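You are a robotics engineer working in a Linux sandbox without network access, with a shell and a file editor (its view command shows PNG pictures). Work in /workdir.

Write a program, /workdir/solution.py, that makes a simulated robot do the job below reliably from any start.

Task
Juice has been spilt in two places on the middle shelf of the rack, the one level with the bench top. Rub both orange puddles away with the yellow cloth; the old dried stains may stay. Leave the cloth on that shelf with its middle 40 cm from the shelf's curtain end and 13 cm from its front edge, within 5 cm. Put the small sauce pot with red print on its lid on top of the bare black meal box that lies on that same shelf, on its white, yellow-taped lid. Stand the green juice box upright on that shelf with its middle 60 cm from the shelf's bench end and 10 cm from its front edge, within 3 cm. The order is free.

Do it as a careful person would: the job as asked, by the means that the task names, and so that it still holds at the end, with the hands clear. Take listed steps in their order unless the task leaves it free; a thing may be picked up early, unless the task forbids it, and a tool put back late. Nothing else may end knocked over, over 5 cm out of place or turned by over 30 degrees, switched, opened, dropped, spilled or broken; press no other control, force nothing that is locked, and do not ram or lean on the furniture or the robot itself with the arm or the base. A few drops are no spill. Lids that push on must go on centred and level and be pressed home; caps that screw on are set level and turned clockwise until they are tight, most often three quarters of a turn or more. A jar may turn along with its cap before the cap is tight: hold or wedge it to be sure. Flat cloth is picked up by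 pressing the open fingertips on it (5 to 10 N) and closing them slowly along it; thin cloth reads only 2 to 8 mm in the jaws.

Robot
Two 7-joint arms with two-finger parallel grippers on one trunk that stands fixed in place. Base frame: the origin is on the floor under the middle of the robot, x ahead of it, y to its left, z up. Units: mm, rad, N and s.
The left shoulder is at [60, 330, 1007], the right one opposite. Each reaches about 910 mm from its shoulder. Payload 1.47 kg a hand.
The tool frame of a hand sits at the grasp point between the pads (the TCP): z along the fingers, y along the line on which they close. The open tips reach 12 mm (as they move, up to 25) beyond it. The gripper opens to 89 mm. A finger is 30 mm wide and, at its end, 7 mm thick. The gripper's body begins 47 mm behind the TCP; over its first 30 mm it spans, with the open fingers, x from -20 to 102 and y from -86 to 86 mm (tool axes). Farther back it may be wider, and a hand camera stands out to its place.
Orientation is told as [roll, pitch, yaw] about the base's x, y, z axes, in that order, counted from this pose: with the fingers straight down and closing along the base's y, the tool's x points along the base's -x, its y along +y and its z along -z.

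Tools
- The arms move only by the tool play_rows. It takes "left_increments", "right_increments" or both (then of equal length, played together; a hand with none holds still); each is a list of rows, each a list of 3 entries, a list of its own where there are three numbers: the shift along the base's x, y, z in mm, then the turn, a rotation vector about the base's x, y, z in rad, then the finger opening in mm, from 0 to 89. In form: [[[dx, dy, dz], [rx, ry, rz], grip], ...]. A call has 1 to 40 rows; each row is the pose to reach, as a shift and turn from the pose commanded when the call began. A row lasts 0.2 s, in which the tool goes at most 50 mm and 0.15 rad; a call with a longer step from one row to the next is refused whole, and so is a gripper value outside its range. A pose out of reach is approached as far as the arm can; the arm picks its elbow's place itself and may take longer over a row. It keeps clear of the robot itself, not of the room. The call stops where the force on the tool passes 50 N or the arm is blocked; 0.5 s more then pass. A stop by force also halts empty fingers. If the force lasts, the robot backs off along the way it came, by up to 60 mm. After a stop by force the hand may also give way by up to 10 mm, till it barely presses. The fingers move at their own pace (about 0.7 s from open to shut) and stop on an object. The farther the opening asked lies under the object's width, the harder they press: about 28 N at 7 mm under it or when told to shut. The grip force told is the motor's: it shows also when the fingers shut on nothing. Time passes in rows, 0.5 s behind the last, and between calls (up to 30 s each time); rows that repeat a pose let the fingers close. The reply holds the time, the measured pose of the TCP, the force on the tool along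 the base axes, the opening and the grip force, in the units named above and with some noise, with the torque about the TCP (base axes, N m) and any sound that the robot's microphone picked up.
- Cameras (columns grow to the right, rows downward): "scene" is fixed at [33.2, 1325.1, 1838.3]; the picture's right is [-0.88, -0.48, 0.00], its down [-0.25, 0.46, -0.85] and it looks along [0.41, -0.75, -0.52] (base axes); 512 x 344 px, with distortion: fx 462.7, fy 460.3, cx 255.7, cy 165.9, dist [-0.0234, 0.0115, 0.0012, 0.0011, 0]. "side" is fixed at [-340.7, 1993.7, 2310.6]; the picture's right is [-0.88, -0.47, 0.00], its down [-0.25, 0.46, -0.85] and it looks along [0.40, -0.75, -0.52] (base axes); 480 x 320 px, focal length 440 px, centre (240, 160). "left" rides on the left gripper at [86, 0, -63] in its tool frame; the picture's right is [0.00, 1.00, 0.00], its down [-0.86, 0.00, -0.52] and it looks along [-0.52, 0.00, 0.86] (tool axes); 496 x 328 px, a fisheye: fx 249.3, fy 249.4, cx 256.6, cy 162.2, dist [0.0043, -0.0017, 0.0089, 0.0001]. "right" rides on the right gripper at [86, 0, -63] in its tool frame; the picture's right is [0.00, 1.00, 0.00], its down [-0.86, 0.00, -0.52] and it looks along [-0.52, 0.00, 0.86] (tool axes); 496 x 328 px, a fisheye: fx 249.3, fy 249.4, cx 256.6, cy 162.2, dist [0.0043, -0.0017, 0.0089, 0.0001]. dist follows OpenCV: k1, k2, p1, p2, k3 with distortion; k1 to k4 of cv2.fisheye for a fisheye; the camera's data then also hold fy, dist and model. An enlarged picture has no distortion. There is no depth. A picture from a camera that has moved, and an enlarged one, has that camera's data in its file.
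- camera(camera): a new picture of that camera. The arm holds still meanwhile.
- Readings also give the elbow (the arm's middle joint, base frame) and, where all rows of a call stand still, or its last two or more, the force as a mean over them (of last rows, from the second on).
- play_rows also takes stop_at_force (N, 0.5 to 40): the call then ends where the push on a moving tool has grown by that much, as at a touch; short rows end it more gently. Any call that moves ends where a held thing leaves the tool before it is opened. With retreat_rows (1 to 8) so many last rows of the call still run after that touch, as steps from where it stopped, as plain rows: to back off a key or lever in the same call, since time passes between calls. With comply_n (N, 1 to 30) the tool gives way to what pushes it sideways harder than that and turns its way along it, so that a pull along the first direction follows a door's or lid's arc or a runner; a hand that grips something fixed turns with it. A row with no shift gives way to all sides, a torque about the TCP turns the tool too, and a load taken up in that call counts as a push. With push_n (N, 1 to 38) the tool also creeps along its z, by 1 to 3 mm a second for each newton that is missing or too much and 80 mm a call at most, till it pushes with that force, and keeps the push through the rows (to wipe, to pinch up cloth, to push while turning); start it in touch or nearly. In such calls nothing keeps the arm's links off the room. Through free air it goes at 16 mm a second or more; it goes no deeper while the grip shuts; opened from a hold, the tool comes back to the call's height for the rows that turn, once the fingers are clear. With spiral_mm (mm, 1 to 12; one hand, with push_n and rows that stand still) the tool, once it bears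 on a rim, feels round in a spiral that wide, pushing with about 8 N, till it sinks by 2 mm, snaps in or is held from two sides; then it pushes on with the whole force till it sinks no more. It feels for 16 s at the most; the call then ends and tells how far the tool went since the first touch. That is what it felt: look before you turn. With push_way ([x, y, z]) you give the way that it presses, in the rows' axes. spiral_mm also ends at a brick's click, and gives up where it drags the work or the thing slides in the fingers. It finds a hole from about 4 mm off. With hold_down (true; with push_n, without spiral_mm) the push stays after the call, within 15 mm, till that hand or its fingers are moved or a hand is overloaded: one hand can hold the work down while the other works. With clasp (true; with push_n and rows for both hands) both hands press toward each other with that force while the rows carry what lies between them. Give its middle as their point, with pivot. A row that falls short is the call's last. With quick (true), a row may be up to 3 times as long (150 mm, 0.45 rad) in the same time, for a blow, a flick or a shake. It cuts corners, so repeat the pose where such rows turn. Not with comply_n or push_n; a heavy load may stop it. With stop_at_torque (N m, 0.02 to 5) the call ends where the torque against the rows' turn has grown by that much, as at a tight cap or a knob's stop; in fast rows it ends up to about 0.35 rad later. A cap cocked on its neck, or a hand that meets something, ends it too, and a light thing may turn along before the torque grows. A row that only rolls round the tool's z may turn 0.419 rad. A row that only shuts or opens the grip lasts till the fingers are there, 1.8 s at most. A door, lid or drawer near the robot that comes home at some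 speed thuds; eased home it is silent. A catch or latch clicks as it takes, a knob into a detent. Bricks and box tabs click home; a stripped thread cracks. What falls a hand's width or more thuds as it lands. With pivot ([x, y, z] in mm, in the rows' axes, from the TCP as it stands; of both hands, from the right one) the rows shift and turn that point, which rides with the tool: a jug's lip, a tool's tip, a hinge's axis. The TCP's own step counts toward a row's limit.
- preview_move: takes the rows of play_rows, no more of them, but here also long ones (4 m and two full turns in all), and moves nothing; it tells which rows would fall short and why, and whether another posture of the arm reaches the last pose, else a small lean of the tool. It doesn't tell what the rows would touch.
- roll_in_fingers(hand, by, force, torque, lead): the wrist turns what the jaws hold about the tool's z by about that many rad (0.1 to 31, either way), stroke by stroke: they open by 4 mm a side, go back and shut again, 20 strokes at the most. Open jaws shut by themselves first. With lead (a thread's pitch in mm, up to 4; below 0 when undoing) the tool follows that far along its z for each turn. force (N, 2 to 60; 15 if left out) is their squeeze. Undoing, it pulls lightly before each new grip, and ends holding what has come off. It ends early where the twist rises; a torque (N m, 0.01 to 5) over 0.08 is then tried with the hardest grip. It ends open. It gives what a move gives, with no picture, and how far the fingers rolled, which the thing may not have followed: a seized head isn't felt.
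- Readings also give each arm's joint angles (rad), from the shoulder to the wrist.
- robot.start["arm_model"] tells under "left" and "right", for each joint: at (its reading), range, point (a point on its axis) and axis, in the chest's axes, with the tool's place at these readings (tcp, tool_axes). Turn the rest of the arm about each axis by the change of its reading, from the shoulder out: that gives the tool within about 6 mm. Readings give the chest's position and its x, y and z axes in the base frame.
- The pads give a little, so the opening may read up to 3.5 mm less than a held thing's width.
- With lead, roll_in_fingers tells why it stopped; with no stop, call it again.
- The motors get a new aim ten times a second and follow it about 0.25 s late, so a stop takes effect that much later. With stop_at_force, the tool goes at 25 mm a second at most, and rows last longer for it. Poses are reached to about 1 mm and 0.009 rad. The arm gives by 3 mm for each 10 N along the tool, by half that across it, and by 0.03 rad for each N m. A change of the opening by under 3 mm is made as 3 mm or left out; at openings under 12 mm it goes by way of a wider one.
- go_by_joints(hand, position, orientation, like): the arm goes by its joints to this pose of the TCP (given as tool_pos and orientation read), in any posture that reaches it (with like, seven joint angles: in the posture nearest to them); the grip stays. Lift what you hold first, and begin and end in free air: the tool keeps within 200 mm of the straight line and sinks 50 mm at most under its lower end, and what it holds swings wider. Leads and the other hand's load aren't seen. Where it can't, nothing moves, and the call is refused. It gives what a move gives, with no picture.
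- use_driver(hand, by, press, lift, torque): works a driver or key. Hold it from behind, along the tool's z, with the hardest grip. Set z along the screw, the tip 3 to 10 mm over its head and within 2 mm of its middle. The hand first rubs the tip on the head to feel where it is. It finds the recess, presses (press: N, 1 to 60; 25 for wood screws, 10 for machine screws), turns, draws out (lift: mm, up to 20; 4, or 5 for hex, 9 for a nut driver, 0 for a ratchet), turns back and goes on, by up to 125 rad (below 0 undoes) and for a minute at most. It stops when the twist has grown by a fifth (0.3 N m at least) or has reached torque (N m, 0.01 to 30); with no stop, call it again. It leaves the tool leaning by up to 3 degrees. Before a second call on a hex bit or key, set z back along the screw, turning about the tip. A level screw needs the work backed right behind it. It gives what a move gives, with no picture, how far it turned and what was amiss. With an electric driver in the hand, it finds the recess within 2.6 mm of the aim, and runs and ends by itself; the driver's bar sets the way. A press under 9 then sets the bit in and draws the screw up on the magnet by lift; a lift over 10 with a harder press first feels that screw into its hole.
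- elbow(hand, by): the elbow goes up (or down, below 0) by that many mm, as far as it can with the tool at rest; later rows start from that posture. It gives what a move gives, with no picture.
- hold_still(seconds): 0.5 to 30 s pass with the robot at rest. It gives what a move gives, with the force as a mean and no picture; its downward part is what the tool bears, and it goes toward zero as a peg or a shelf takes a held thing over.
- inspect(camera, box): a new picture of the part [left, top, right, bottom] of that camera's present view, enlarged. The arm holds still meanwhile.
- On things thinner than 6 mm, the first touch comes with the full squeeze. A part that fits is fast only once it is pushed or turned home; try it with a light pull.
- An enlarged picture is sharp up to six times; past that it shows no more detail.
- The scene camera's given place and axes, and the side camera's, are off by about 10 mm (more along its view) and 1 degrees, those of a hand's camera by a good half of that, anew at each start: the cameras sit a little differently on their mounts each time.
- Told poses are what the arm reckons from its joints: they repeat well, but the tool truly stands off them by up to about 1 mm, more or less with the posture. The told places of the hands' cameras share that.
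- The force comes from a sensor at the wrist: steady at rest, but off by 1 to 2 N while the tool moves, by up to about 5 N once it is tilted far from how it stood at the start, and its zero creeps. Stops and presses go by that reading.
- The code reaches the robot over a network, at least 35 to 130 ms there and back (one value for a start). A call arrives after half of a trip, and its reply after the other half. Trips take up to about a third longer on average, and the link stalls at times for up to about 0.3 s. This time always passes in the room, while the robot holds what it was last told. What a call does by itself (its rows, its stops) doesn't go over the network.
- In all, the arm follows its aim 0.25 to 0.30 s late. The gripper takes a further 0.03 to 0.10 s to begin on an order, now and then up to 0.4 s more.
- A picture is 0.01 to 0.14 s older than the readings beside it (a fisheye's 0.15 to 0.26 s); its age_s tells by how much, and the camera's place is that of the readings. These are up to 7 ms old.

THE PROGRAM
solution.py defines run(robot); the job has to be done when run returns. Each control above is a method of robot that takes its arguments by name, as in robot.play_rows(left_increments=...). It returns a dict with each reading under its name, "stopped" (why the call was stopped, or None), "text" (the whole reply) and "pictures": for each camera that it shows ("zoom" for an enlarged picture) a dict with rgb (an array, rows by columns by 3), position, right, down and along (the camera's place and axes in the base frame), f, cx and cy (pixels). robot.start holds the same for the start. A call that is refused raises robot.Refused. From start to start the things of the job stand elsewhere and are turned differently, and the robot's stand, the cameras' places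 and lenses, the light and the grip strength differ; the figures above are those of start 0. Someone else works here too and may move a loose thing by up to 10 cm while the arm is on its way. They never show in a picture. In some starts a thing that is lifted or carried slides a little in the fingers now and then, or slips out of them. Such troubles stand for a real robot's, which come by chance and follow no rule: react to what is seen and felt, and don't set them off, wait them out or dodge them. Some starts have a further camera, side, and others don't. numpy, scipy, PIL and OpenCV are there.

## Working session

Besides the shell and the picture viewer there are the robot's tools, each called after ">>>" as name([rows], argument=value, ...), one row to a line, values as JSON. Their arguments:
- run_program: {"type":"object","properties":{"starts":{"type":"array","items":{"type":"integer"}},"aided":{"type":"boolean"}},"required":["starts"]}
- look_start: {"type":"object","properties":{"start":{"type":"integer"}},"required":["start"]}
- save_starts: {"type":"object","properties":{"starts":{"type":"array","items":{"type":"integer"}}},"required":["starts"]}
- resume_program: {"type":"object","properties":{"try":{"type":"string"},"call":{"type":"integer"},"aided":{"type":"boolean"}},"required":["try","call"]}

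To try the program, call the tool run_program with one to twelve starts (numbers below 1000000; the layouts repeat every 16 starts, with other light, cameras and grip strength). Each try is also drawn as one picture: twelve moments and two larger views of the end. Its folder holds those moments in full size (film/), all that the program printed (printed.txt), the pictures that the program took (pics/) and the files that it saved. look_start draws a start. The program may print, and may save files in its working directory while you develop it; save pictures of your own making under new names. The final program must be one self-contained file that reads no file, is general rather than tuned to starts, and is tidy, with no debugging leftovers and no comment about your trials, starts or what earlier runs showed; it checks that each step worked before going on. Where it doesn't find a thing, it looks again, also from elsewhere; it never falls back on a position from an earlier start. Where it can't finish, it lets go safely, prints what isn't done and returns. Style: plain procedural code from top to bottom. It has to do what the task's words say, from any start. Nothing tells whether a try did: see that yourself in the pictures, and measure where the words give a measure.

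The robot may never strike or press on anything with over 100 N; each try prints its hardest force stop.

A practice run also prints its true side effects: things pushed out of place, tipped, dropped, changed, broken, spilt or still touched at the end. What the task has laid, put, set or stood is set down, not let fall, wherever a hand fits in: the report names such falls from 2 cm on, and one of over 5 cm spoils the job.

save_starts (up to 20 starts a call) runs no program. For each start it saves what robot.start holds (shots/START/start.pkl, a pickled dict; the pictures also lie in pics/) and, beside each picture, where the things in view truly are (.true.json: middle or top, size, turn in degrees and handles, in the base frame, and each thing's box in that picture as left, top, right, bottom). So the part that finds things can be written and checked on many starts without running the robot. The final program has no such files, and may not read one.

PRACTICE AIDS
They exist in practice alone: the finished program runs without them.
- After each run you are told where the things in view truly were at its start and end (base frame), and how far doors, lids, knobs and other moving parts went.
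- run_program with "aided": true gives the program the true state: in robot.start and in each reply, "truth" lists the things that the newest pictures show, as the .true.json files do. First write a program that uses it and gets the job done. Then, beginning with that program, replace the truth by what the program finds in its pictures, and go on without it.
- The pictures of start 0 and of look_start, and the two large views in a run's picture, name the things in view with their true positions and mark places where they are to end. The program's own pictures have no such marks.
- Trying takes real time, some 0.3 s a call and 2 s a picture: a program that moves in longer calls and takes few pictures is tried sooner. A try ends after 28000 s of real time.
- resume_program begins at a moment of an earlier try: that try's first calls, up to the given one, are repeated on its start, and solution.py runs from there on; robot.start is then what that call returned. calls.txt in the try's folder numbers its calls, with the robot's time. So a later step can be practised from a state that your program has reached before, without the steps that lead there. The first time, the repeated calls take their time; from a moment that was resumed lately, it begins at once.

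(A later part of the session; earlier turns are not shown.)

```bash
cd /workdir; mkdir -p tools v; cat > tools/summ.py <<'E'
import json,pickle,sys,glob,os
for s in sorted([int(x) for x in os.listdir('shots')]):
    d=pickle.load(open(f'shots/{s}/start.pkl','rb'))
    th={}
    for f in glob.glob(f'shots/{s}/pics/*.true.json'):
        for t in json.load(open(f))['things']:
            th[t['name']]=t
    print('==',s,list(d['pictures']),d['left_tool_pos'],d['right_tool_pos'],d['chest position'],d['pictures']['scene']['position'])
    for n,t in th.items():
        if n in('order slip',): continue
        print('   ',n,{k:v for k,v in t.items() if k not in('name','box','own_corners')})
E
python3 tools/summ.py
```

```text
== 0 ['scene', 'right', 'left', 'side'] [316.0, 232.2, 1234.9] [390.8, -20.8, 1195.2] [-0.1, -0.1, 1007.0] [  33.2 1325.1 1838.3]
    cleaning cloth {'centre': [670.0, 449.0, 921.0], 'corners': [[746.0, 383.0, 912.0], [742.0, 527.0, 916.0], [581.0, 504.0, 923.0], [607.0, 371.0, 946.0]], 'top_z': 946.0, 'lies_open': 0.29}
    middle rack shelf {'top': [759.0, 250.0, 909.0], 'size': [1110.0, 388.0], 'yaw': -90.0}
    chilli sauce pot {'centre': [683.0, -247.0, 925.0], 'size': [54.0, 54.0, 32.0], 'yaw': 129.0, 'tilt': 0, 'foot_top_z': [909.0, 941.0]}
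    taped box of rice {'centre': [630.0, -10.0, 934.0], 'size': [171.0, 110.0, 50.0], 'yaw': -90.0, 'tilt': 0, 'foot_top_z': [909.0, 960.0]}
    juice box {'centre': [750.0, 110.0, 968.0], 'size': [48.0, 38.0, 118.0], 'yaw': -90.0, 'tilt': 0, 'foot_top_z': [909.0, 1027.0]}
    bag of order one {'centre': [645.0, 42.0, 1481.0], 'corners': [[733.0, 161.0, 1358.0], [584.0, 174.0, 1359.0], [562.0, -80.0, 1354.0], [711.0, -93.0, 1357.0]], 'top_z': 1686.0}
    bag of order two {'centre': [635.0, 352.0, 1474.0], 'corners': [[708.0, 202.0, 1357.0], [712.0, 476.0, 1357.0], [562.0, 478.0, 1358.0], [558.0, 204.0, 1356.0]], 'top_z': 1644.0}
    lid {'centre': [750.0, 110.0, 1025.0], 'size': [27.0, 27.0, 11.0], 'yaw': -90.0, 'tilt': 0, 'foot_top_z': [1019.0, 1030.0]}
== 1 ['scene', 'right', 'left', 'side'] [346.0, 182.4, 1149.8] [385.1, -70.7, 1190.9] [-0.2, -0.3, 1006.9] [-415.1  979.9 2329.1]
    cleaning cloth {'centre': [670.0, 349.0, 921.0], 'corners': [[746.0, 283.0, 912.0], [742.0, 427.0, 916.0], [580.0, 404.0, 923.0], [607.0, 271.0, 946.0]], 'top_z': 946.0, 'lies_open': 0.29}
    middle rack shelf {'top': [759.0, 150.0, 909.0], 'size': [1110.0, 388.0], 'yaw': -90.0}
    chilli sauce pot {'centre': [845.0, -121.0, 925.0], 'size': [54.0, 54.0, 32.0], 'yaw': 62.0, 'tilt': 0, 'foot_top_z': [909.0, 941.0]}
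    taped box of rice {'centre': [670.0, -268.0, 934.0], 'size': [171.0, 110.0, 50.0], 'yaw': -34.0, 'tilt': 0, 'foot_top_z': [909.0, 960.0]}
    juice box {'centre': [750.0, 10.0, 968.0], 'size': [48.0, 38.0, 118.0], 'yaw': -90.0, 'tilt': 0, 'foot_top_z': [909.0, 1027.0]}
    bag of order one {'centre': [645.0, -58.0, 1481.0], 'corners': [[733.0, 61.0, 1358.0], [584.0, 74.0, 1359.0], [562.0, -180.0, 1354.0], [711.0, -193.0, 1357.0]], 'top_z': 1686.0}
    lid {'centre': [750.0, 10.0, 1025.0], 'size': [27.0, 27.0, 11.0], 'yaw': -90.0, 'tilt': 0, 'foot_top_z': [1019.0, 1030.0]}
    bag of order two {'centre': [635.0, 252.0, 1474.0], 'corners': [[708.0, 102.0, 1357.0], [712.0, 376.0, 1357.0], [562.0, 378.0, 1358.0], [558.0, 104.0, 1356.0]], 'top_z': 1644.0}
== 2 ['scene', 'right', 'left', 'side'] [306.8, 242.1, 1191.9] [378.8, -97.9, 1221.9] [0.0, 0.2, 1007.1] [ 125.4  660.2 1939.6]
    cleaning cloth {'centre': [620.0, 399.0, 921.0], 'corners': [[696.0, 333.0, 912.0], [692.0, 477.0, 916.0], [531.0, 454.0, 923.0], [557.0, 321.0, 946.0]], 'top_z': 946.0, 'lies_open': 0.29}
    middle rack shelf {'top': [709.0, 200.0, 909.0], 'size': [1110.0, 388.0], 'yaw': -90.0}
    chilli sauce pot {'centre': [652.0, -298.0, 925.0], 'size': [54.0, 54.0, 32.0], 'yaw': -146.0, 'tilt': 0, 'foot_top_z': [909.0, 941.0]}
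    taped box of rice {'centre': [614.0, -155.0, 934.0], 'size': [171.0, 110.0, 50.0], 'yaw': -177.0, 'tilt': 0, 'foot_top_z': [909.0, 960.0]}
    juice box {'centre': [700.0, 60.0, 968.0], 'size': [48.0, 38.0, 118.0], 'yaw': -90.0, 'tilt': 0, 'foot_top_z': [909.0, 1027.0]}
    bag of order one {'centre': [595.0, -8.0, 1481.0], 'corners': [[683.0, 111.0, 1358.0], [534.0, 124.0, 1359.0], [512.0, -130.0, 1354.0], [661.0, -143.0, 1357.0]], 'top_z': 1686.0}
    bag of order two {'centre': [585.0, 302.0, 1474.0], 'corners': [[658.0, 152.0, 1357.0], [662.0, 426.0, 1357.0], [512.0, 428.0, 1358.0], [508.0, 154.0, 1356.0]], 'top_z': 1644.0}
    lid {'centre': [700.0, 60.0, 1025.0], 'size': [27.0, 27.0, 11.0], 'yaw': -90.0, 'tilt': 0, 'foot_top_z': [1019.0, 1030.0]}
    order label {'centre': [763.0, -302.0, 1106.0], 'corners': [[781.0, -340.0, 1144.0], [778.0, -262.0, 1144.0], [740.0, -264.0, 1069.0], [757.0, -340.0, 1069.0]], 'top_z': 1144.0, 'lies_open': 0.59}
== 3 ['scene', 'right', 'left', 'side'] [330.9, 324.9, 1164.7] [391.7, -1.0, 1144.6] [0.1, -0.0, 1007.1] [ 183.7 -934.1 1839.4]
    cleaning cloth {'centre': [620.0, 400.0, 921.0], 'corners': [[696.0, 333.0, 912.0], [692.0, 477.0, 916.0], [530.0, 454.0, 923.0], [557.0, 321.0, 946.0]], 'top_z': 946.0, 'lies_open': 0.29}
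    middle rack shelf {'top': [709.0, 200.0, 909.0], 'size': [1110.0, 388.0], 'yaw': -90.0}
    chilli sauce pot {'centre': [787.0, -34.0, 925.0], 'size': [54.0, 54.0, 32.0], 'yaw': 146.0, 'tilt': 0, 'foot_top_z': [909.0, 941.0]}
    taped box of rice {'centre': [572.0, -177.0, 934.0], 'size': [171.0, 110.0, 50.0], 'yaw': 49.0, 'tilt': 0, 'foot_top_z': [909.0, 960.0]}
    juice box {'centre': [700.0, 60.0, 968.0], 'size': [48.0, 38.0, 118.0], 'yaw': -90.0, 'tilt': 0, 'foot_top_z': [909.0, 1027.0]}
    lid {'centre': [700.0, 60.0, 1025.0], 'size': [27.0, 27.0, 11.0], 'yaw': -90.0, 'tilt': 0, 'foot_top_z': [1019.0, 1030.0]}
    bag of order one {'centre': [595.0, -7.0, 1481.0], 'corners': [[683.0, 111.0, 1358.0], [534.0, 124.0, 1359.0], [512.0, -130.0, 1354.0], [661.0, -143.0, 1357.0]], 'top_z': 1686.0}
    bag of order two {'centre': [585.0, 302.0, 1474.0], 'corners': [[658.0, 152.0, 1357.0], [662.0, 426.0, 1357.0], [512.0, 428.0, 1358.0], [508.0, 154.0, 1356.0]], 'top_z': 1644.0}
== 4 ['scene', 'right', 'left', 'side'] [346.2, 183.0, 1134.4] [360.2, -153.7, 1216.2] [0.1, -0.1, 1007.1] [ 229.9 -913.4 1496. ]
    cleaning cloth {'centre': [620.0, 200.0, 921.0], 'corners': [[696.0, 133.0, 912.0], [692.0, 277.0, 916.0], [530.0, 254.0, 923.0], [557.0, 121.0, 946.0]], 'top_z': 946.0, 'lies_open': 0.29}
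    middle rack shelf {'top': [709.0, 0.0, 909.0], 'size': [1110.0, 388.0], 'yaw': -90.0}
    chilli sauce pot {'centre': [863.0, -102.0, 925.0], 'size': [54.0, 54.0, 32.0], 'yaw': -128.0, 'tilt': 0, 'foot_top_z': [909.0, 941.0]}
    taped box of rice {'centre': [656.0, -267.0, 934.0], 'size': [171.0, 110.0, 50.0], 'yaw': -20.0, 'tilt': 0, 'foot_top_z': [909.0, 960.0]}
    juice box {'centre': [700.0, -140.0, 968.0], 'size': [48.0, 38.0, 118.0], 'yaw': -90.0, 'tilt': 0, 'foot_top_z': [909.0, 1027.0]}
    bag of order one {'centre': [595.0, -207.0, 1481.0], 'corners': [[683.0, -89.0, 1358.0], [534.0, -76.0, 1359.0], [512.0, -330.0, 1354.0], [661.0, -343.0, 1357.0]], 'top_z': 1686.0}
    lid {'centre': [700.0, -140.0, 1025.0], 'size': [27.0, 27.0, 11.0], 'yaw': -90.0, 'tilt': 0, 'foot_top_z': [1019.0, 1030.0]}
    bag of order two {'centre': [585.0, 102.0, 1474.0], 'corners': [[658.0, -48.0, 1357.0], [662.0, 226.0, 1357.0], [512.0, 228.0, 1358.0], [508.0, -46.0, 1356.0]], 'top_z': 1644.0}
== 5 ['scene', 'right', 'left', 'side'] [380.5, 360.4, 1171.3] [315.3, -55.5, 1228.4] [-0.1, 0.1, 1007.0] [  36.2  902.5 2223.8]
    cleaning cloth {'centre': [670.0, 449.0, 921.0], 'corners': [[746.0, 383.0, 912.0], [742.0, 527.0, 916.0], [581.0, 504.0, 923.0], [607.0, 371.0, 946.0]], 'top_z': 946.0, 'lies_open': 0.29}
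    middle rack shelf {'top': [759.0, 250.0, 909.0], 'size': [1110.0, 388.0], 'yaw': -90.0}
    chilli sauce pot {'centre': [727.0, -150.0, 925.0], 'size': [54.0, 54.0, 32.0], 'yaw': -96.0, 'tilt': 0, 'foot_top_z': [909.0, 941.0]}
    taped box of rice {'centre': [608.0, -148.0, 934.0], 'size': [171.0, 110.0, 50.0], 'yaw': 75.0, 'tilt': 0, 'foot_top_z': [909.0, 960.0]}
    juice box {'centre': [750.0, 110.0, 968.0], 'size': [48.0, 38.0, 118.0], 'yaw': -90.0, 'tilt': 0, 'foot_top_z': [909.0, 1027.0]}
    bag of order two {'centre': [635.0, 352.0, 1474.0], 'corners': [[708.0, 202.0, 1357.0], [712.0, 476.0, 1357.0], [562.0, 478.0, 1358.0], [558.0, 204.0, 1356.0]], 'top_z': 1644.0}
    bag of order one {'centre': [645.0, 42.0, 1481.0], 'corners': [[733.0, 161.0, 1358.0], [584.0, 174.0, 1359.0], [562.0, -80.0, 1354.0], [711.0, -93.0, 1357.0]], 'top_z': 1686.0}
== 6 ['scene', 'right', 'left', 'side'] [336.8, 406.2, 1185.9] [391.3, 8.0, 1142.1] [-0.0, 0.1, 1006.8] [ -29.7  936.6 1672.1]
    cleaning cloth {'centre': [620.0, 499.0, 921.0], 'corners': [[696.0, 433.0, 912.0], [692.0, 577.0, 916.0], [531.0, 554.0, 923.0], [557.0, 421.0, 946.0]], 'top_z': 946.0, 'lies_open': 0.29}
    middle rack shelf {'top': [709.0, 300.0, 909.0], 'size': [1110.0, 388.0], 'yaw': -90.0}
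    chilli sauce pot {'centre': [753.0, 26.0, 925.0], 'size': [54.0, 54.0, 32.0], 'yaw': -145.0, 'tilt': 0, 'foot_top_z': [909.0, 941.0]}
    taped box of rice {'centre': [558.0, 157.0, 934.0], 'size': [171.0, 110.0, 50.0], 'yaw': 91.0, 'tilt': 0, 'foot_top_z': [909.0, 960.0]}
    juice box {'centre': [700.0, 160.0, 968.0], 'size': [48.0, 38.0, 118.0], 'yaw': -90.0, 'tilt': 0, 'foot_top_z': [909.0, 1027.0]}
    lid {'centre': [700.0, 160.0, 1025.0], 'size': [27.0, 27.0, 11.0], 'yaw': -90.0, 'tilt': 0, 'foot_top_z': [1019.0, 1030.0]}
    bag of order two {'centre': [585.0, 402.0, 1474.0], 'corners': [[658.0, 252.0, 1357.0], [662.0, 526.0, 1357.0], [512.0, 528.0, 1358.0], [508.0, 254.0, 1356.0]], 'top_z': 1644.0}
    bag of order one {'centre': [595.0, 92.0, 1481.0], 'corners': [[684.0, 211.0, 1358.0], [534.0, 224.0, 1359.0], [512.0, -30.0, 1354.0], [661.0, -43.0, 1357.0]], 'top_z': 1686.0}
    order label {'centre': [763.0, -202.0, 1106.0], 'corners': [[781.0, -240.0, 1144.0], [778.0, -162.0, 1144.0], [741.0, -164.0, 1069.0], [757.0, -240.0, 1069.0]], 'top_z': 1144.0, 'lies_open': 0.59}
    bag of order seven {'centre': [792.0, -160.0, 1052.0], 'corners': [[860.0, -265.0, 918.0], [860.0, -60.0, 915.0], [725.0, -60.0, 919.0], [725.0, -265.0, 914.0]], 'top_z': 1221.0}
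== 7 ['scene', 'right', 'left', 'side'] [432.5, 479.0, 1161.3] [462.7, -19.1, 1132.0] [-0.1, -0.1, 1006.9] [-178.4  766.1 1466.3]
    cleaning cloth {'centre': [720.0, 499.0, 921.0], 'corners': [[796.0, 433.0, 912.0], [792.0, 577.0, 916.0], [631.0, 554.0, 923.0], [657.0, 421.0, 946.0]], 'top_z': 946.0, 'lies_open': 0.29}
    middle rack shelf {'top': [809.0, 300.0, 909.0], 'size': [1110.0, 388.0], 'yaw': -90.0}
    chilli sauce pot {'centre': [704.0, -129.0, 925.0], 'size': [54.0, 54.0, 32.0], 'yaw': -12.0, 'tilt': 0, 'foot_top_z': [909.0, 941.0]}
    taped box of rice {'centre': [680.0, 40.0, 934.0], 'size': [171.0, 110.0, 50.0], 'yaw': -90.0, 'tilt': 0, 'foot_top_z': [909.0, 960.0]}
    juice box {'centre': [800.0, 160.0, 968.0], 'size': [48.0, 38.0, 118.0], 'yaw': -90.0, 'tilt': 0, 'foot_top_z': [909.0, 1027.0]}
    lid {'centre': [800.0, 160.0, 1025.0], 'size': [27.0, 27.0, 11.0], 'yaw': -90.0, 'tilt': 0, 'foot_top_z': [1019.0, 1030.0]}
    bag of order two {'centre': [685.0, 402.0, 1474.0], 'corners': [[758.0, 252.0, 1357.0], [762.0, 526.0, 1357.0], [612.0, 528.0, 1358.0], [608.0, 254.0, 1356.0]], 'top_z': 1644.0}
    bag of order one {'centre': [695.0, 92.0, 1481.0], 'corners': [[784.0, 211.0, 1358.0], [634.0, 224.0, 1359.0], [612.0, -30.0, 1354.0], [761.0, -43.0, 1357.0]], 'top_z': 1686.0}
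    order label {'centre': [863.0, -202.0, 1106.0], 'corners': [[881.0, -240.0, 1144.0], [878.0, -162.0, 1144.0], [841.0, -164.0, 1069.0], [857.0, -240.0, 1069.0]], 'top_z': 1144.0, 'lies_open': 0.59}
    bag of order three {'centre': [674.0, 709.0, 1476.0], 'corners': [[747.0, 564.0, 1356.0], [747.0, 823.0, 1359.0], [607.0, 823.0, 1358.0], [607.0, 564.0, 1356.0]], 'top_z': 1712.0}
== 8 ['scene', 'right', 'left', 'side'] [352.9, 169.8, 1132.7] [376.8, -107.7, 1181.1] [-0.1, 0.1, 1007.2] [ 201.7 -671.7 1711.6]
    cleaning cloth {'centre': [620.0, 299.0, 921.0], 'corners': [[696.0, 233.0, 912.0], [692.0, 377.0, 916.0], [530.0, 354.0, 923.0], [557.0, 221.0, 946.0]], 'top_z': 946.0, 'lies_open': 0.29}
    middle rack shelf {'top': [709.0, 100.0, 909.0], 'size': [1110.0, 388.0], 'yaw': -90.0}
    chilli sauce pot {'centre': [735.0, -202.0, 925.0], 'size': [54.0, 54.0, 32.0], 'yaw': -4.0, 'tilt': 0, 'foot_top_z': [909.0, 941.0]}
    taped box of rice {'centre': [585.0, -225.0, 934.0], 'size': [171.0, 110.0, 50.0], 'yaw': 177.0, 'tilt': 0, 'foot_top_z': [909.0, 960.0]}
    juice box {'centre': [700.0, -40.0, 968.0], 'size': [48.0, 38.0, 118.0], 'yaw': -90.0, 'tilt': 0, 'foot_top_z': [909.0, 1027.0]}
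    bag of order one {'centre': [595.0, -108.0, 1481.0], 'corners': [[683.0, 11.0, 1358.0], [534.0, 24.0, 1359.0], [512.0, -230.0, 1354.0], [661.0, -243.0, 1357.0]], 'top_z': 1686.0}
    lid {'centre': [700.0, -40.0, 1025.0], 'size': [27.0, 27.0, 11.0], 'yaw': -90.0, 'tilt': 0, 'foot_top_z': [1019.0, 1030.0]}
    bag of order two {'centre': [585.0, 202.0, 1474.0], 'corners': [[658.0, 52.0, 1357.0], [662.0, 326.0, 1357.0], [512.0, 328.0, 1358.0], [508.0, 54.0, 1356.0]], 'top_z': 1644.0}
== 9 ['scene', 'right', 'left', 'side'] [380.8, 263.0, 1184.6] [318.9, -29.3, 1170.7] [0.1, 0.1, 1007.1] [  61.   888.8 1707.4]
    cleaning cloth {'centre': [720.0, 400.0, 921.0], 'corners': [[796.0, 333.0, 912.0], [792.0, 477.0, 916.0], [630.0, 454.0, 923.0], [657.0, 321.0, 946.0]], 'top_z': 946.0, 'lies_open': 0.29}
    middle rack shelf {'top': [809.0, 200.0, 909.0], 'size': [1110.0, 388.0], 'yaw': -90.0}
    chilli sauce pot {'centre': [923.0, 135.0, 925.0], 'size': [54.0, 54.0, 32.0], 'yaw': 5.0, 'tilt': 0, 'foot_top_z': [909.0, 941.0]}
    taped box of rice {'centre': [705.0, -126.0, 934.0], 'size': [171.0, 110.0, 50.0], 'yaw': 95.0, 'tilt': 0, 'foot_top_z': [909.0, 960.0]}
    juice box {'centre': [800.0, 60.0, 968.0], 'size': [48.0, 38.0, 118.0], 'yaw': -90.0, 'tilt': 0, 'foot_top_z': [909.0, 1027.0]}
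    bag of order two {'centre': [685.0, 302.0, 1474.0], 'corners': [[758.0, 152.0, 1357.0], [762.0, 426.0, 1357.0], [612.0, 428.0, 1358.0], [608.0, 154.0, 1356.0]], 'top_z': 1644.0}
== 10 ['scene', 'right', 'left', 'side'] [290.3, 261.8, 1173.1] [318.8, -33.6, 1154.9] [0.1, -0.2, 1007.0] [  29.8  885.7 1710.7]
    cleaning cloth {'centre': [620.0, 399.0, 921.0], 'corners': [[696.0, 333.0, 912.0], [692.0, 477.0, 916.0], [531.0, 454.0, 923.0], [557.0, 321.0, 946.0]], 'top_z': 946.0, 'lies_open': 0.29}
    middle rack shelf {'top': [709.0, 200.0, 909.0], 'size': [1110.0, 388.0], 'yaw': -90.0}
    chilli sauce pot {'centre': [840.0, -85.0, 925.0], 'size': [54.0, 54.0, 32.0], 'yaw': -119.0, 'tilt': 0, 'foot_top_z': [909.0, 941.0]}
    taped box of rice {'centre': [608.0, -181.0, 934.0], 'size': [171.0, 110.0, 50.0], 'yaw': 68.0, 'tilt': 0, 'foot_top_z': [909.0, 960.0]}
    juice box {'centre': [700.0, 60.0, 968.0], 'size': [48.0, 38.0, 118.0], 'yaw': -90.0, 'tilt': 0, 'foot_top_z': [909.0, 1027.0]}
    lid {'centre': [700.0, 60.0, 1025.0], 'size': [27.0, 27.0, 11.0], 'yaw': -90.0, 'tilt': 0, 'foot_top_z': [1019.0, 1030.0]}
    bag of order one {'centre': [595.0, -8.0, 1481.0], 'corners': [[683.0, 111.0, 1358.0], [534.0, 124.0, 1359.0], [512.0, -130.0, 1354.0], [661.0, -143.0, 1357.0]], 'top_z': 1686.0}
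    bag of order two {'centre': [585.0, 302.0, 1474.0], 'corners': [[658.0, 152.0, 1357.0], [662.0, 426.0, 1357.0], [512.0, 428.0, 1358.0], [508.0, 154.0, 1356.0]], 'top_z': 1644.0}
== 11 ['scene', 'right', 'left', 'side'] [316.2, 231.3, 1231.5] [370.9, -125.9, 1130.6] [0.1, -0.1, 1006.9] [-155.9  771.7 2119.5]
    cleaning cloth {'centre': [670.0, 350.0, 921.0], 'corners': [[746.0, 283.0, 912.0], [742.0, 427.0, 916.0], [580.0, 404.0, 923.0], [607.0, 271.0, 946.0]], 'top_z': 946.0, 'lies_open': 0.29}
    middle rack shelf {'top': [759.0, 150.0, 909.0], 'size': [1110.0, 388.0], 'yaw': -90.0}
    chilli sauce pot {'centre': [848.0, -145.0, 925.0], 'size': [54.0, 54.0, 32.0], 'yaw': 46.0, 'tilt': 0, 'foot_top_z': [909.0, 941.0]}
    taped box of rice {'centre': [644.0, -243.0, 934.0], 'size': [171.0, 110.0, 50.0], 'yaw': -117.0, 'tilt': 0, 'foot_top_z': [909.0, 960.0]}
    juice box {'centre': [750.0, 10.0, 968.0], 'size': [48.0, 38.0, 118.0], 'yaw': -90.0, 'tilt': 0, 'foot_top_z': [909.0, 1027.0]}
    bag of order two {'centre': [635.0, 252.0, 1474.0], 'corners': [[708.0, 102.0, 1357.0], [712.0, 376.0, 1357.0], [562.0, 378.0, 1358.0], [558.0, 104.0, 1356.0]], 'top_z': 1644.0}
    lid {'centre': [750.0, 10.0, 1025.0], 'size': [27.0, 27.0, 11.0], 'yaw': -90.0, 'tilt': 0, 'foot_top_z': [1019.0, 1030.0]}
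    bag of order one {'centre': [645.0, -57.0, 1481.0], 'corners': [[733.0, 61.0, 1358.0], [584.0, 74.0, 1359.0], [562.0, -180.0, 1354.0], [711.0, -193.0, 1357.0]], 'top_z': 1686.0}
== 12 ['scene', 'right', 'left', 'side'] [310.6, 237.9, 1215.3] [317.9, -38.4, 1238.6] [0.1, 0.1, 1006.9] [ 183.4 1000.5 1686.2]
    cleaning cloth {'centre': [720.0, 399.0, 921.0], 'corners': [[796.0, 333.0, 912.0], [792.0, 477.0, 916.0], [631.0, 454.0, 923.0], [657.0, 321.0, 946.0]], 'top_z': 946.0, 'lies_open': 0.29}
    middle rack shelf {'top': [809.0, 200.0, 909.0], 'size': [1110.0, 388.0], 'yaw': -90.0}
    chilli sauce pot {'centre': [639.0, -231.0, 925.0], 'size': [54.0, 54.0, 32.0], 'yaw': -81.0, 'tilt': 0, 'foot_top_z': [909.0, 941.0]}
    taped box of rice {'centre': [667.0, -57.0, 934.0], 'size': [171.0, 110.0, 50.0], 'yaw': -175.0, 'tilt': 0, 'foot_top_z': [909.0, 960.0]}
    juice box {'centre': [800.0, 60.0, 968.0], 'size': [48.0, 38.0, 118.0], 'yaw': -90.0, 'tilt': 0, 'foot_top_z': [909.0, 1027.0]}
    bag of order one {'centre': [695.0, -8.0, 1481.0], 'corners': [[783.0, 111.0, 1358.0], [634.0, 124.0, 1359.0], [612.0, -130.0, 1354.0], [761.0, -143.0, 1357.0]], 'top_z': 1686.0}
== 13 ['scene', 'right', 'left', 'side'] [357.5, 475.1, 1219.6] [317.8, 41.9, 1213.6] [-0.1, 0.1, 1007.2] [-241.3  659.4 1699.4]
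    cleaning cloth {'centre': [620.0, 600.0, 921.0], 'corners': [[696.0, 533.0, 912.0], [692.0, 677.0, 916.0], [530.0, 654.0, 923.0], [557.0, 521.0, 946.0]], 'top_z': 946.0, 'lies_open': 0.29}
    middle rack shelf {'top': [709.0, 400.0, 909.0], 'size': [1110.0, 388.0], 'yaw': -90.0}
    chilli sauce pot {'centre': [546.0, 271.0, 925.0], 'size': [54.0, 54.0, 32.0], 'yaw': 34.0, 'tilt': 0, 'foot_top_z': [909.0, 941.0]}
    taped box of rice {'centre': [615.0, 1.0, 934.0], 'size': [171.0, 110.0, 50.0], 'yaw': 179.0, 'tilt': 0, 'foot_top_z': [909.0, 960.0]}
    juice box {'centre': [700.0, 260.0, 968.0], 'size': [48.0, 38.0, 118.0], 'yaw': -90.0, 'tilt': 0, 'foot_top_z': [909.0, 1027.0]}
    bag of order two {'centre': [585.0, 502.0, 1474.0], 'corners': [[658.0, 352.0, 1357.0], [662.0, 626.0, 1357.0], [512.0, 628.0, 1358.0], [508.0, 354.0, 1356.0]], 'top_z': 1644.0}
    bag of order one {'centre': [595.0, 193.0, 1481.0], 'corners': [[683.0, 311.0, 1358.0], [534.0, 324.0, 1359.0], [512.0, 70.0, 1354.0], [661.0, 57.0, 1357.0]], 'top_z': 1686.0}
    lid {'centre': [700.0, 260.0, 1025.0], 'size': [27.0, 27.0, 11.0], 'yaw': -90.0, 'tilt': 0, 'foot_top_z': [1019.0, 1030.0]}
== 14 ['scene', 'right', 'left', 'side'] [332.4, 207.3, 1230.1] [387.0, -58.8, 1232.0] [0.3, 0.1, 1007.1] [ 257.6 1158.5 1445.8]
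    cleaning cloth {'centre': [720.0, 399.0, 921.0], 'corners': [[796.0, 333.0, 912.0], [792.0, 477.0, 916.0], [631.0, 454.0, 923.0], [657.0, 321.0, 946.0]], 'top_z': 946.0, 'lies_open': 0.29}
    middle rack shelf {'top': [809.0, 200.0, 909.0], 'size': [1110.0, 388.0], 'yaw': -90.0}
    chilli sauce pot {'centre': [670.0, 113.0, 925.0], 'size': [54.0, 54.0, 32.0], 'yaw': 30.0, 'tilt': 0, 'foot_top_z': [909.0, 941.0]}
    taped box of rice {'centre': [679.0, -220.0, 934.0], 'size': [171.0, 110.0, 50.0], 'yaw': -172.0, 'tilt': 0, 'foot_top_z': [909.0, 960.0]}
    juice box {'centre': [800.0, 60.0, 968.0], 'size': [48.0, 38.0, 118.0], 'yaw': -90.0, 'tilt': 0, 'foot_top_z': [909.0, 1027.0]}
    bag of order one {'centre': [695.0, -8.0, 1481.0], 'corners': [[783.0, 111.0, 1358.0], [634.0, 124.0, 1359.0], [612.0, -130.0, 1354.0], [761.0, -143.0, 1357.0]], 'top_z': 1686.0}
    bag of order two {'centre': [685.0, 302.0, 1474.0], 'corners': [[758.0, 152.0, 1357.0], [762.0, 426.0, 1357.0], [612.0, 428.0, 1358.0], [608.0, 154.0, 1356.0]], 'top_z': 1644.0}
== 15 ['scene', 'right', 'left', 'side'] [406.3, 395.4, 1144.0] [319.7, -12.1, 1237.3] [-0.0, 0.0, 1006.9] [ 353.1 -621.9 1612.6]
    cleaning cloth {'centre': [720.0, 499.0, 921.0], 'corners': [[796.0, 433.0, 912.0], [792.0, 577.0, 916.0], [631.0, 554.0, 923.0], [657.0, 421.0, 946.0]], 'top_z': 946.0, 'lies_open': 0.29}
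    middle rack shelf {'top': [809.0, 300.0, 909.0], 'size': [1110.0, 388.0], 'yaw': -90.0}
    chilli sauce pot {'centre': [655.0, -137.0, 925.0], 'size': [54.0, 54.0, 32.0], 'yaw': -175.0, 'tilt': 0, 'foot_top_z': [909.0, 941.0]}
    taped box of rice {'centre': [721.0, 5.0, 934.0], 'size': [171.0, 110.0, 50.0], 'yaw': 154.0, 'tilt': 0, 'foot_top_z': [909.0, 960.0]}
    juice box {'centre': [800.0, 160.0, 968.0], 'size': [48.0, 38.0, 118.0], 'yaw': -90.0, 'tilt': 0, 'foot_top_z': [909.0, 1027.0]}
    bag of order two {'centre': [685.0, 402.0, 1474.0], 'corners': [[758.0, 252.0, 1357.0], [762.0, 526.0, 1357.0], [612.0, 528.0, 1358.0], [608.0, 254.0, 1356.0]], 'top_z': 1644.0}
    bag of order one {'centre': [695.0, 92.0, 1481.0], 'corners': [[784.0, 211.0, 1358.0], [634.0, 224.0, 1359.0], [612.0, -30.0, 1354.0], [761.0, -43.0, 1357.0]], 'top_z': 1686.0}
```

```bash
cd /workdir; cat > tools/mont.py <<'E'
import sys,cv2,numpy as np
def mont(files,out,cols,scale=1.0,labels=None):
    ims=[cv2.imread(f) if isinstance(f,str) else f for f in files]
    ims=[cv2.resize(i,None,fx=scale,fy=scale,interpolation=cv2.INTER_CUBIC) for i in ims]
    h=max(i.shape[0] for i in ims); w=max(i.shape[1] for i in ims)
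    rows=(len(ims)+cols-1)//cols
    M=np.zeros((rows*h,cols*w,3),np.uint8)
    for k,i in enumerate(ims):
        r,c=divmod(k,cols); M[r*h:r*h+i.shape[0],c*w:c*w+i.shape[1]]=i
        l=labels[k] if labels else (files[k][-28:] if isinstance(files[k],str) else str(k))
        cv2.putText(M,l,(c*w+3,r*h+12),0,0.4,(0,255,0),1)
    cv2.imwrite(out,M)
if __name__=='__main__':
    mont(sys.argv[4:],sys.argv[1],int(sys.argv[2]),float(sys.argv[3]))
E
python3 tools/mont.py v/a.png 2 2 shots/0/pics/000_{scene,side,left,right}.png
```

```text
(no output)
```

View /workdir/v/a.png

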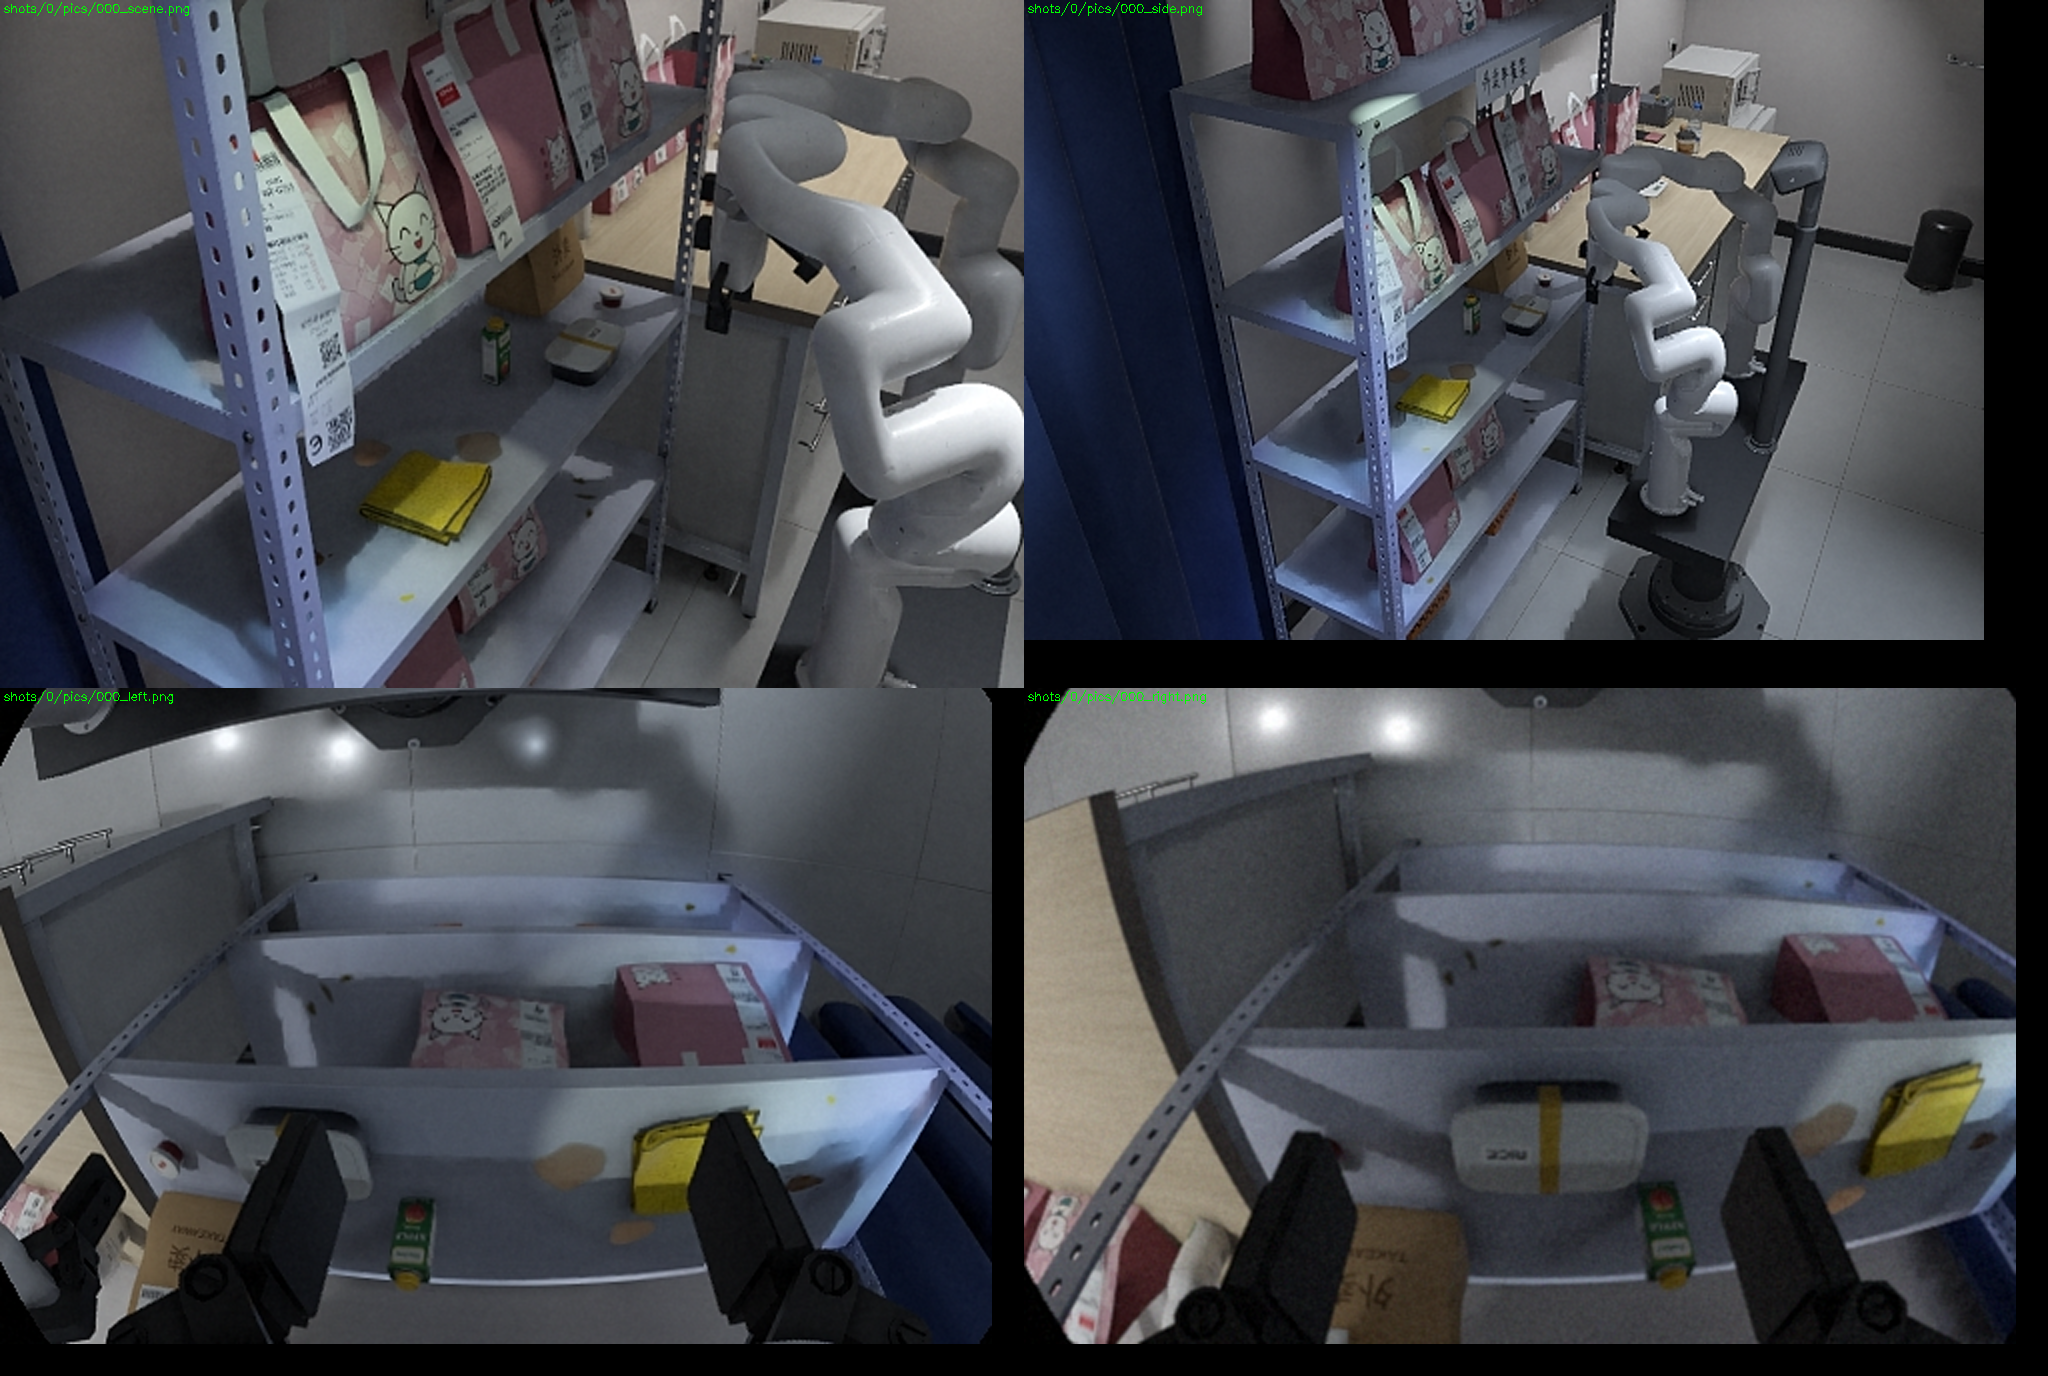

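```bash
cd /workdir; python3 - <<'E'
import sys; sys.path.insert(0,'tools')
from mont import mont
import cv2
for c in ['left','right']:
    mont([cv2.rotate(cv2.imread(f'shots/{s}/pics/000_{c}.png'),cv2.ROTATE_180) for s in range(16)],f'v/{c}.png',4,1.0)
mont([cv2.imread(f'shots/{s}/pics/000_scene.png') for s in range(16)],f'v/scene.png',4,1.0)
E
```

```text
(no output)
```

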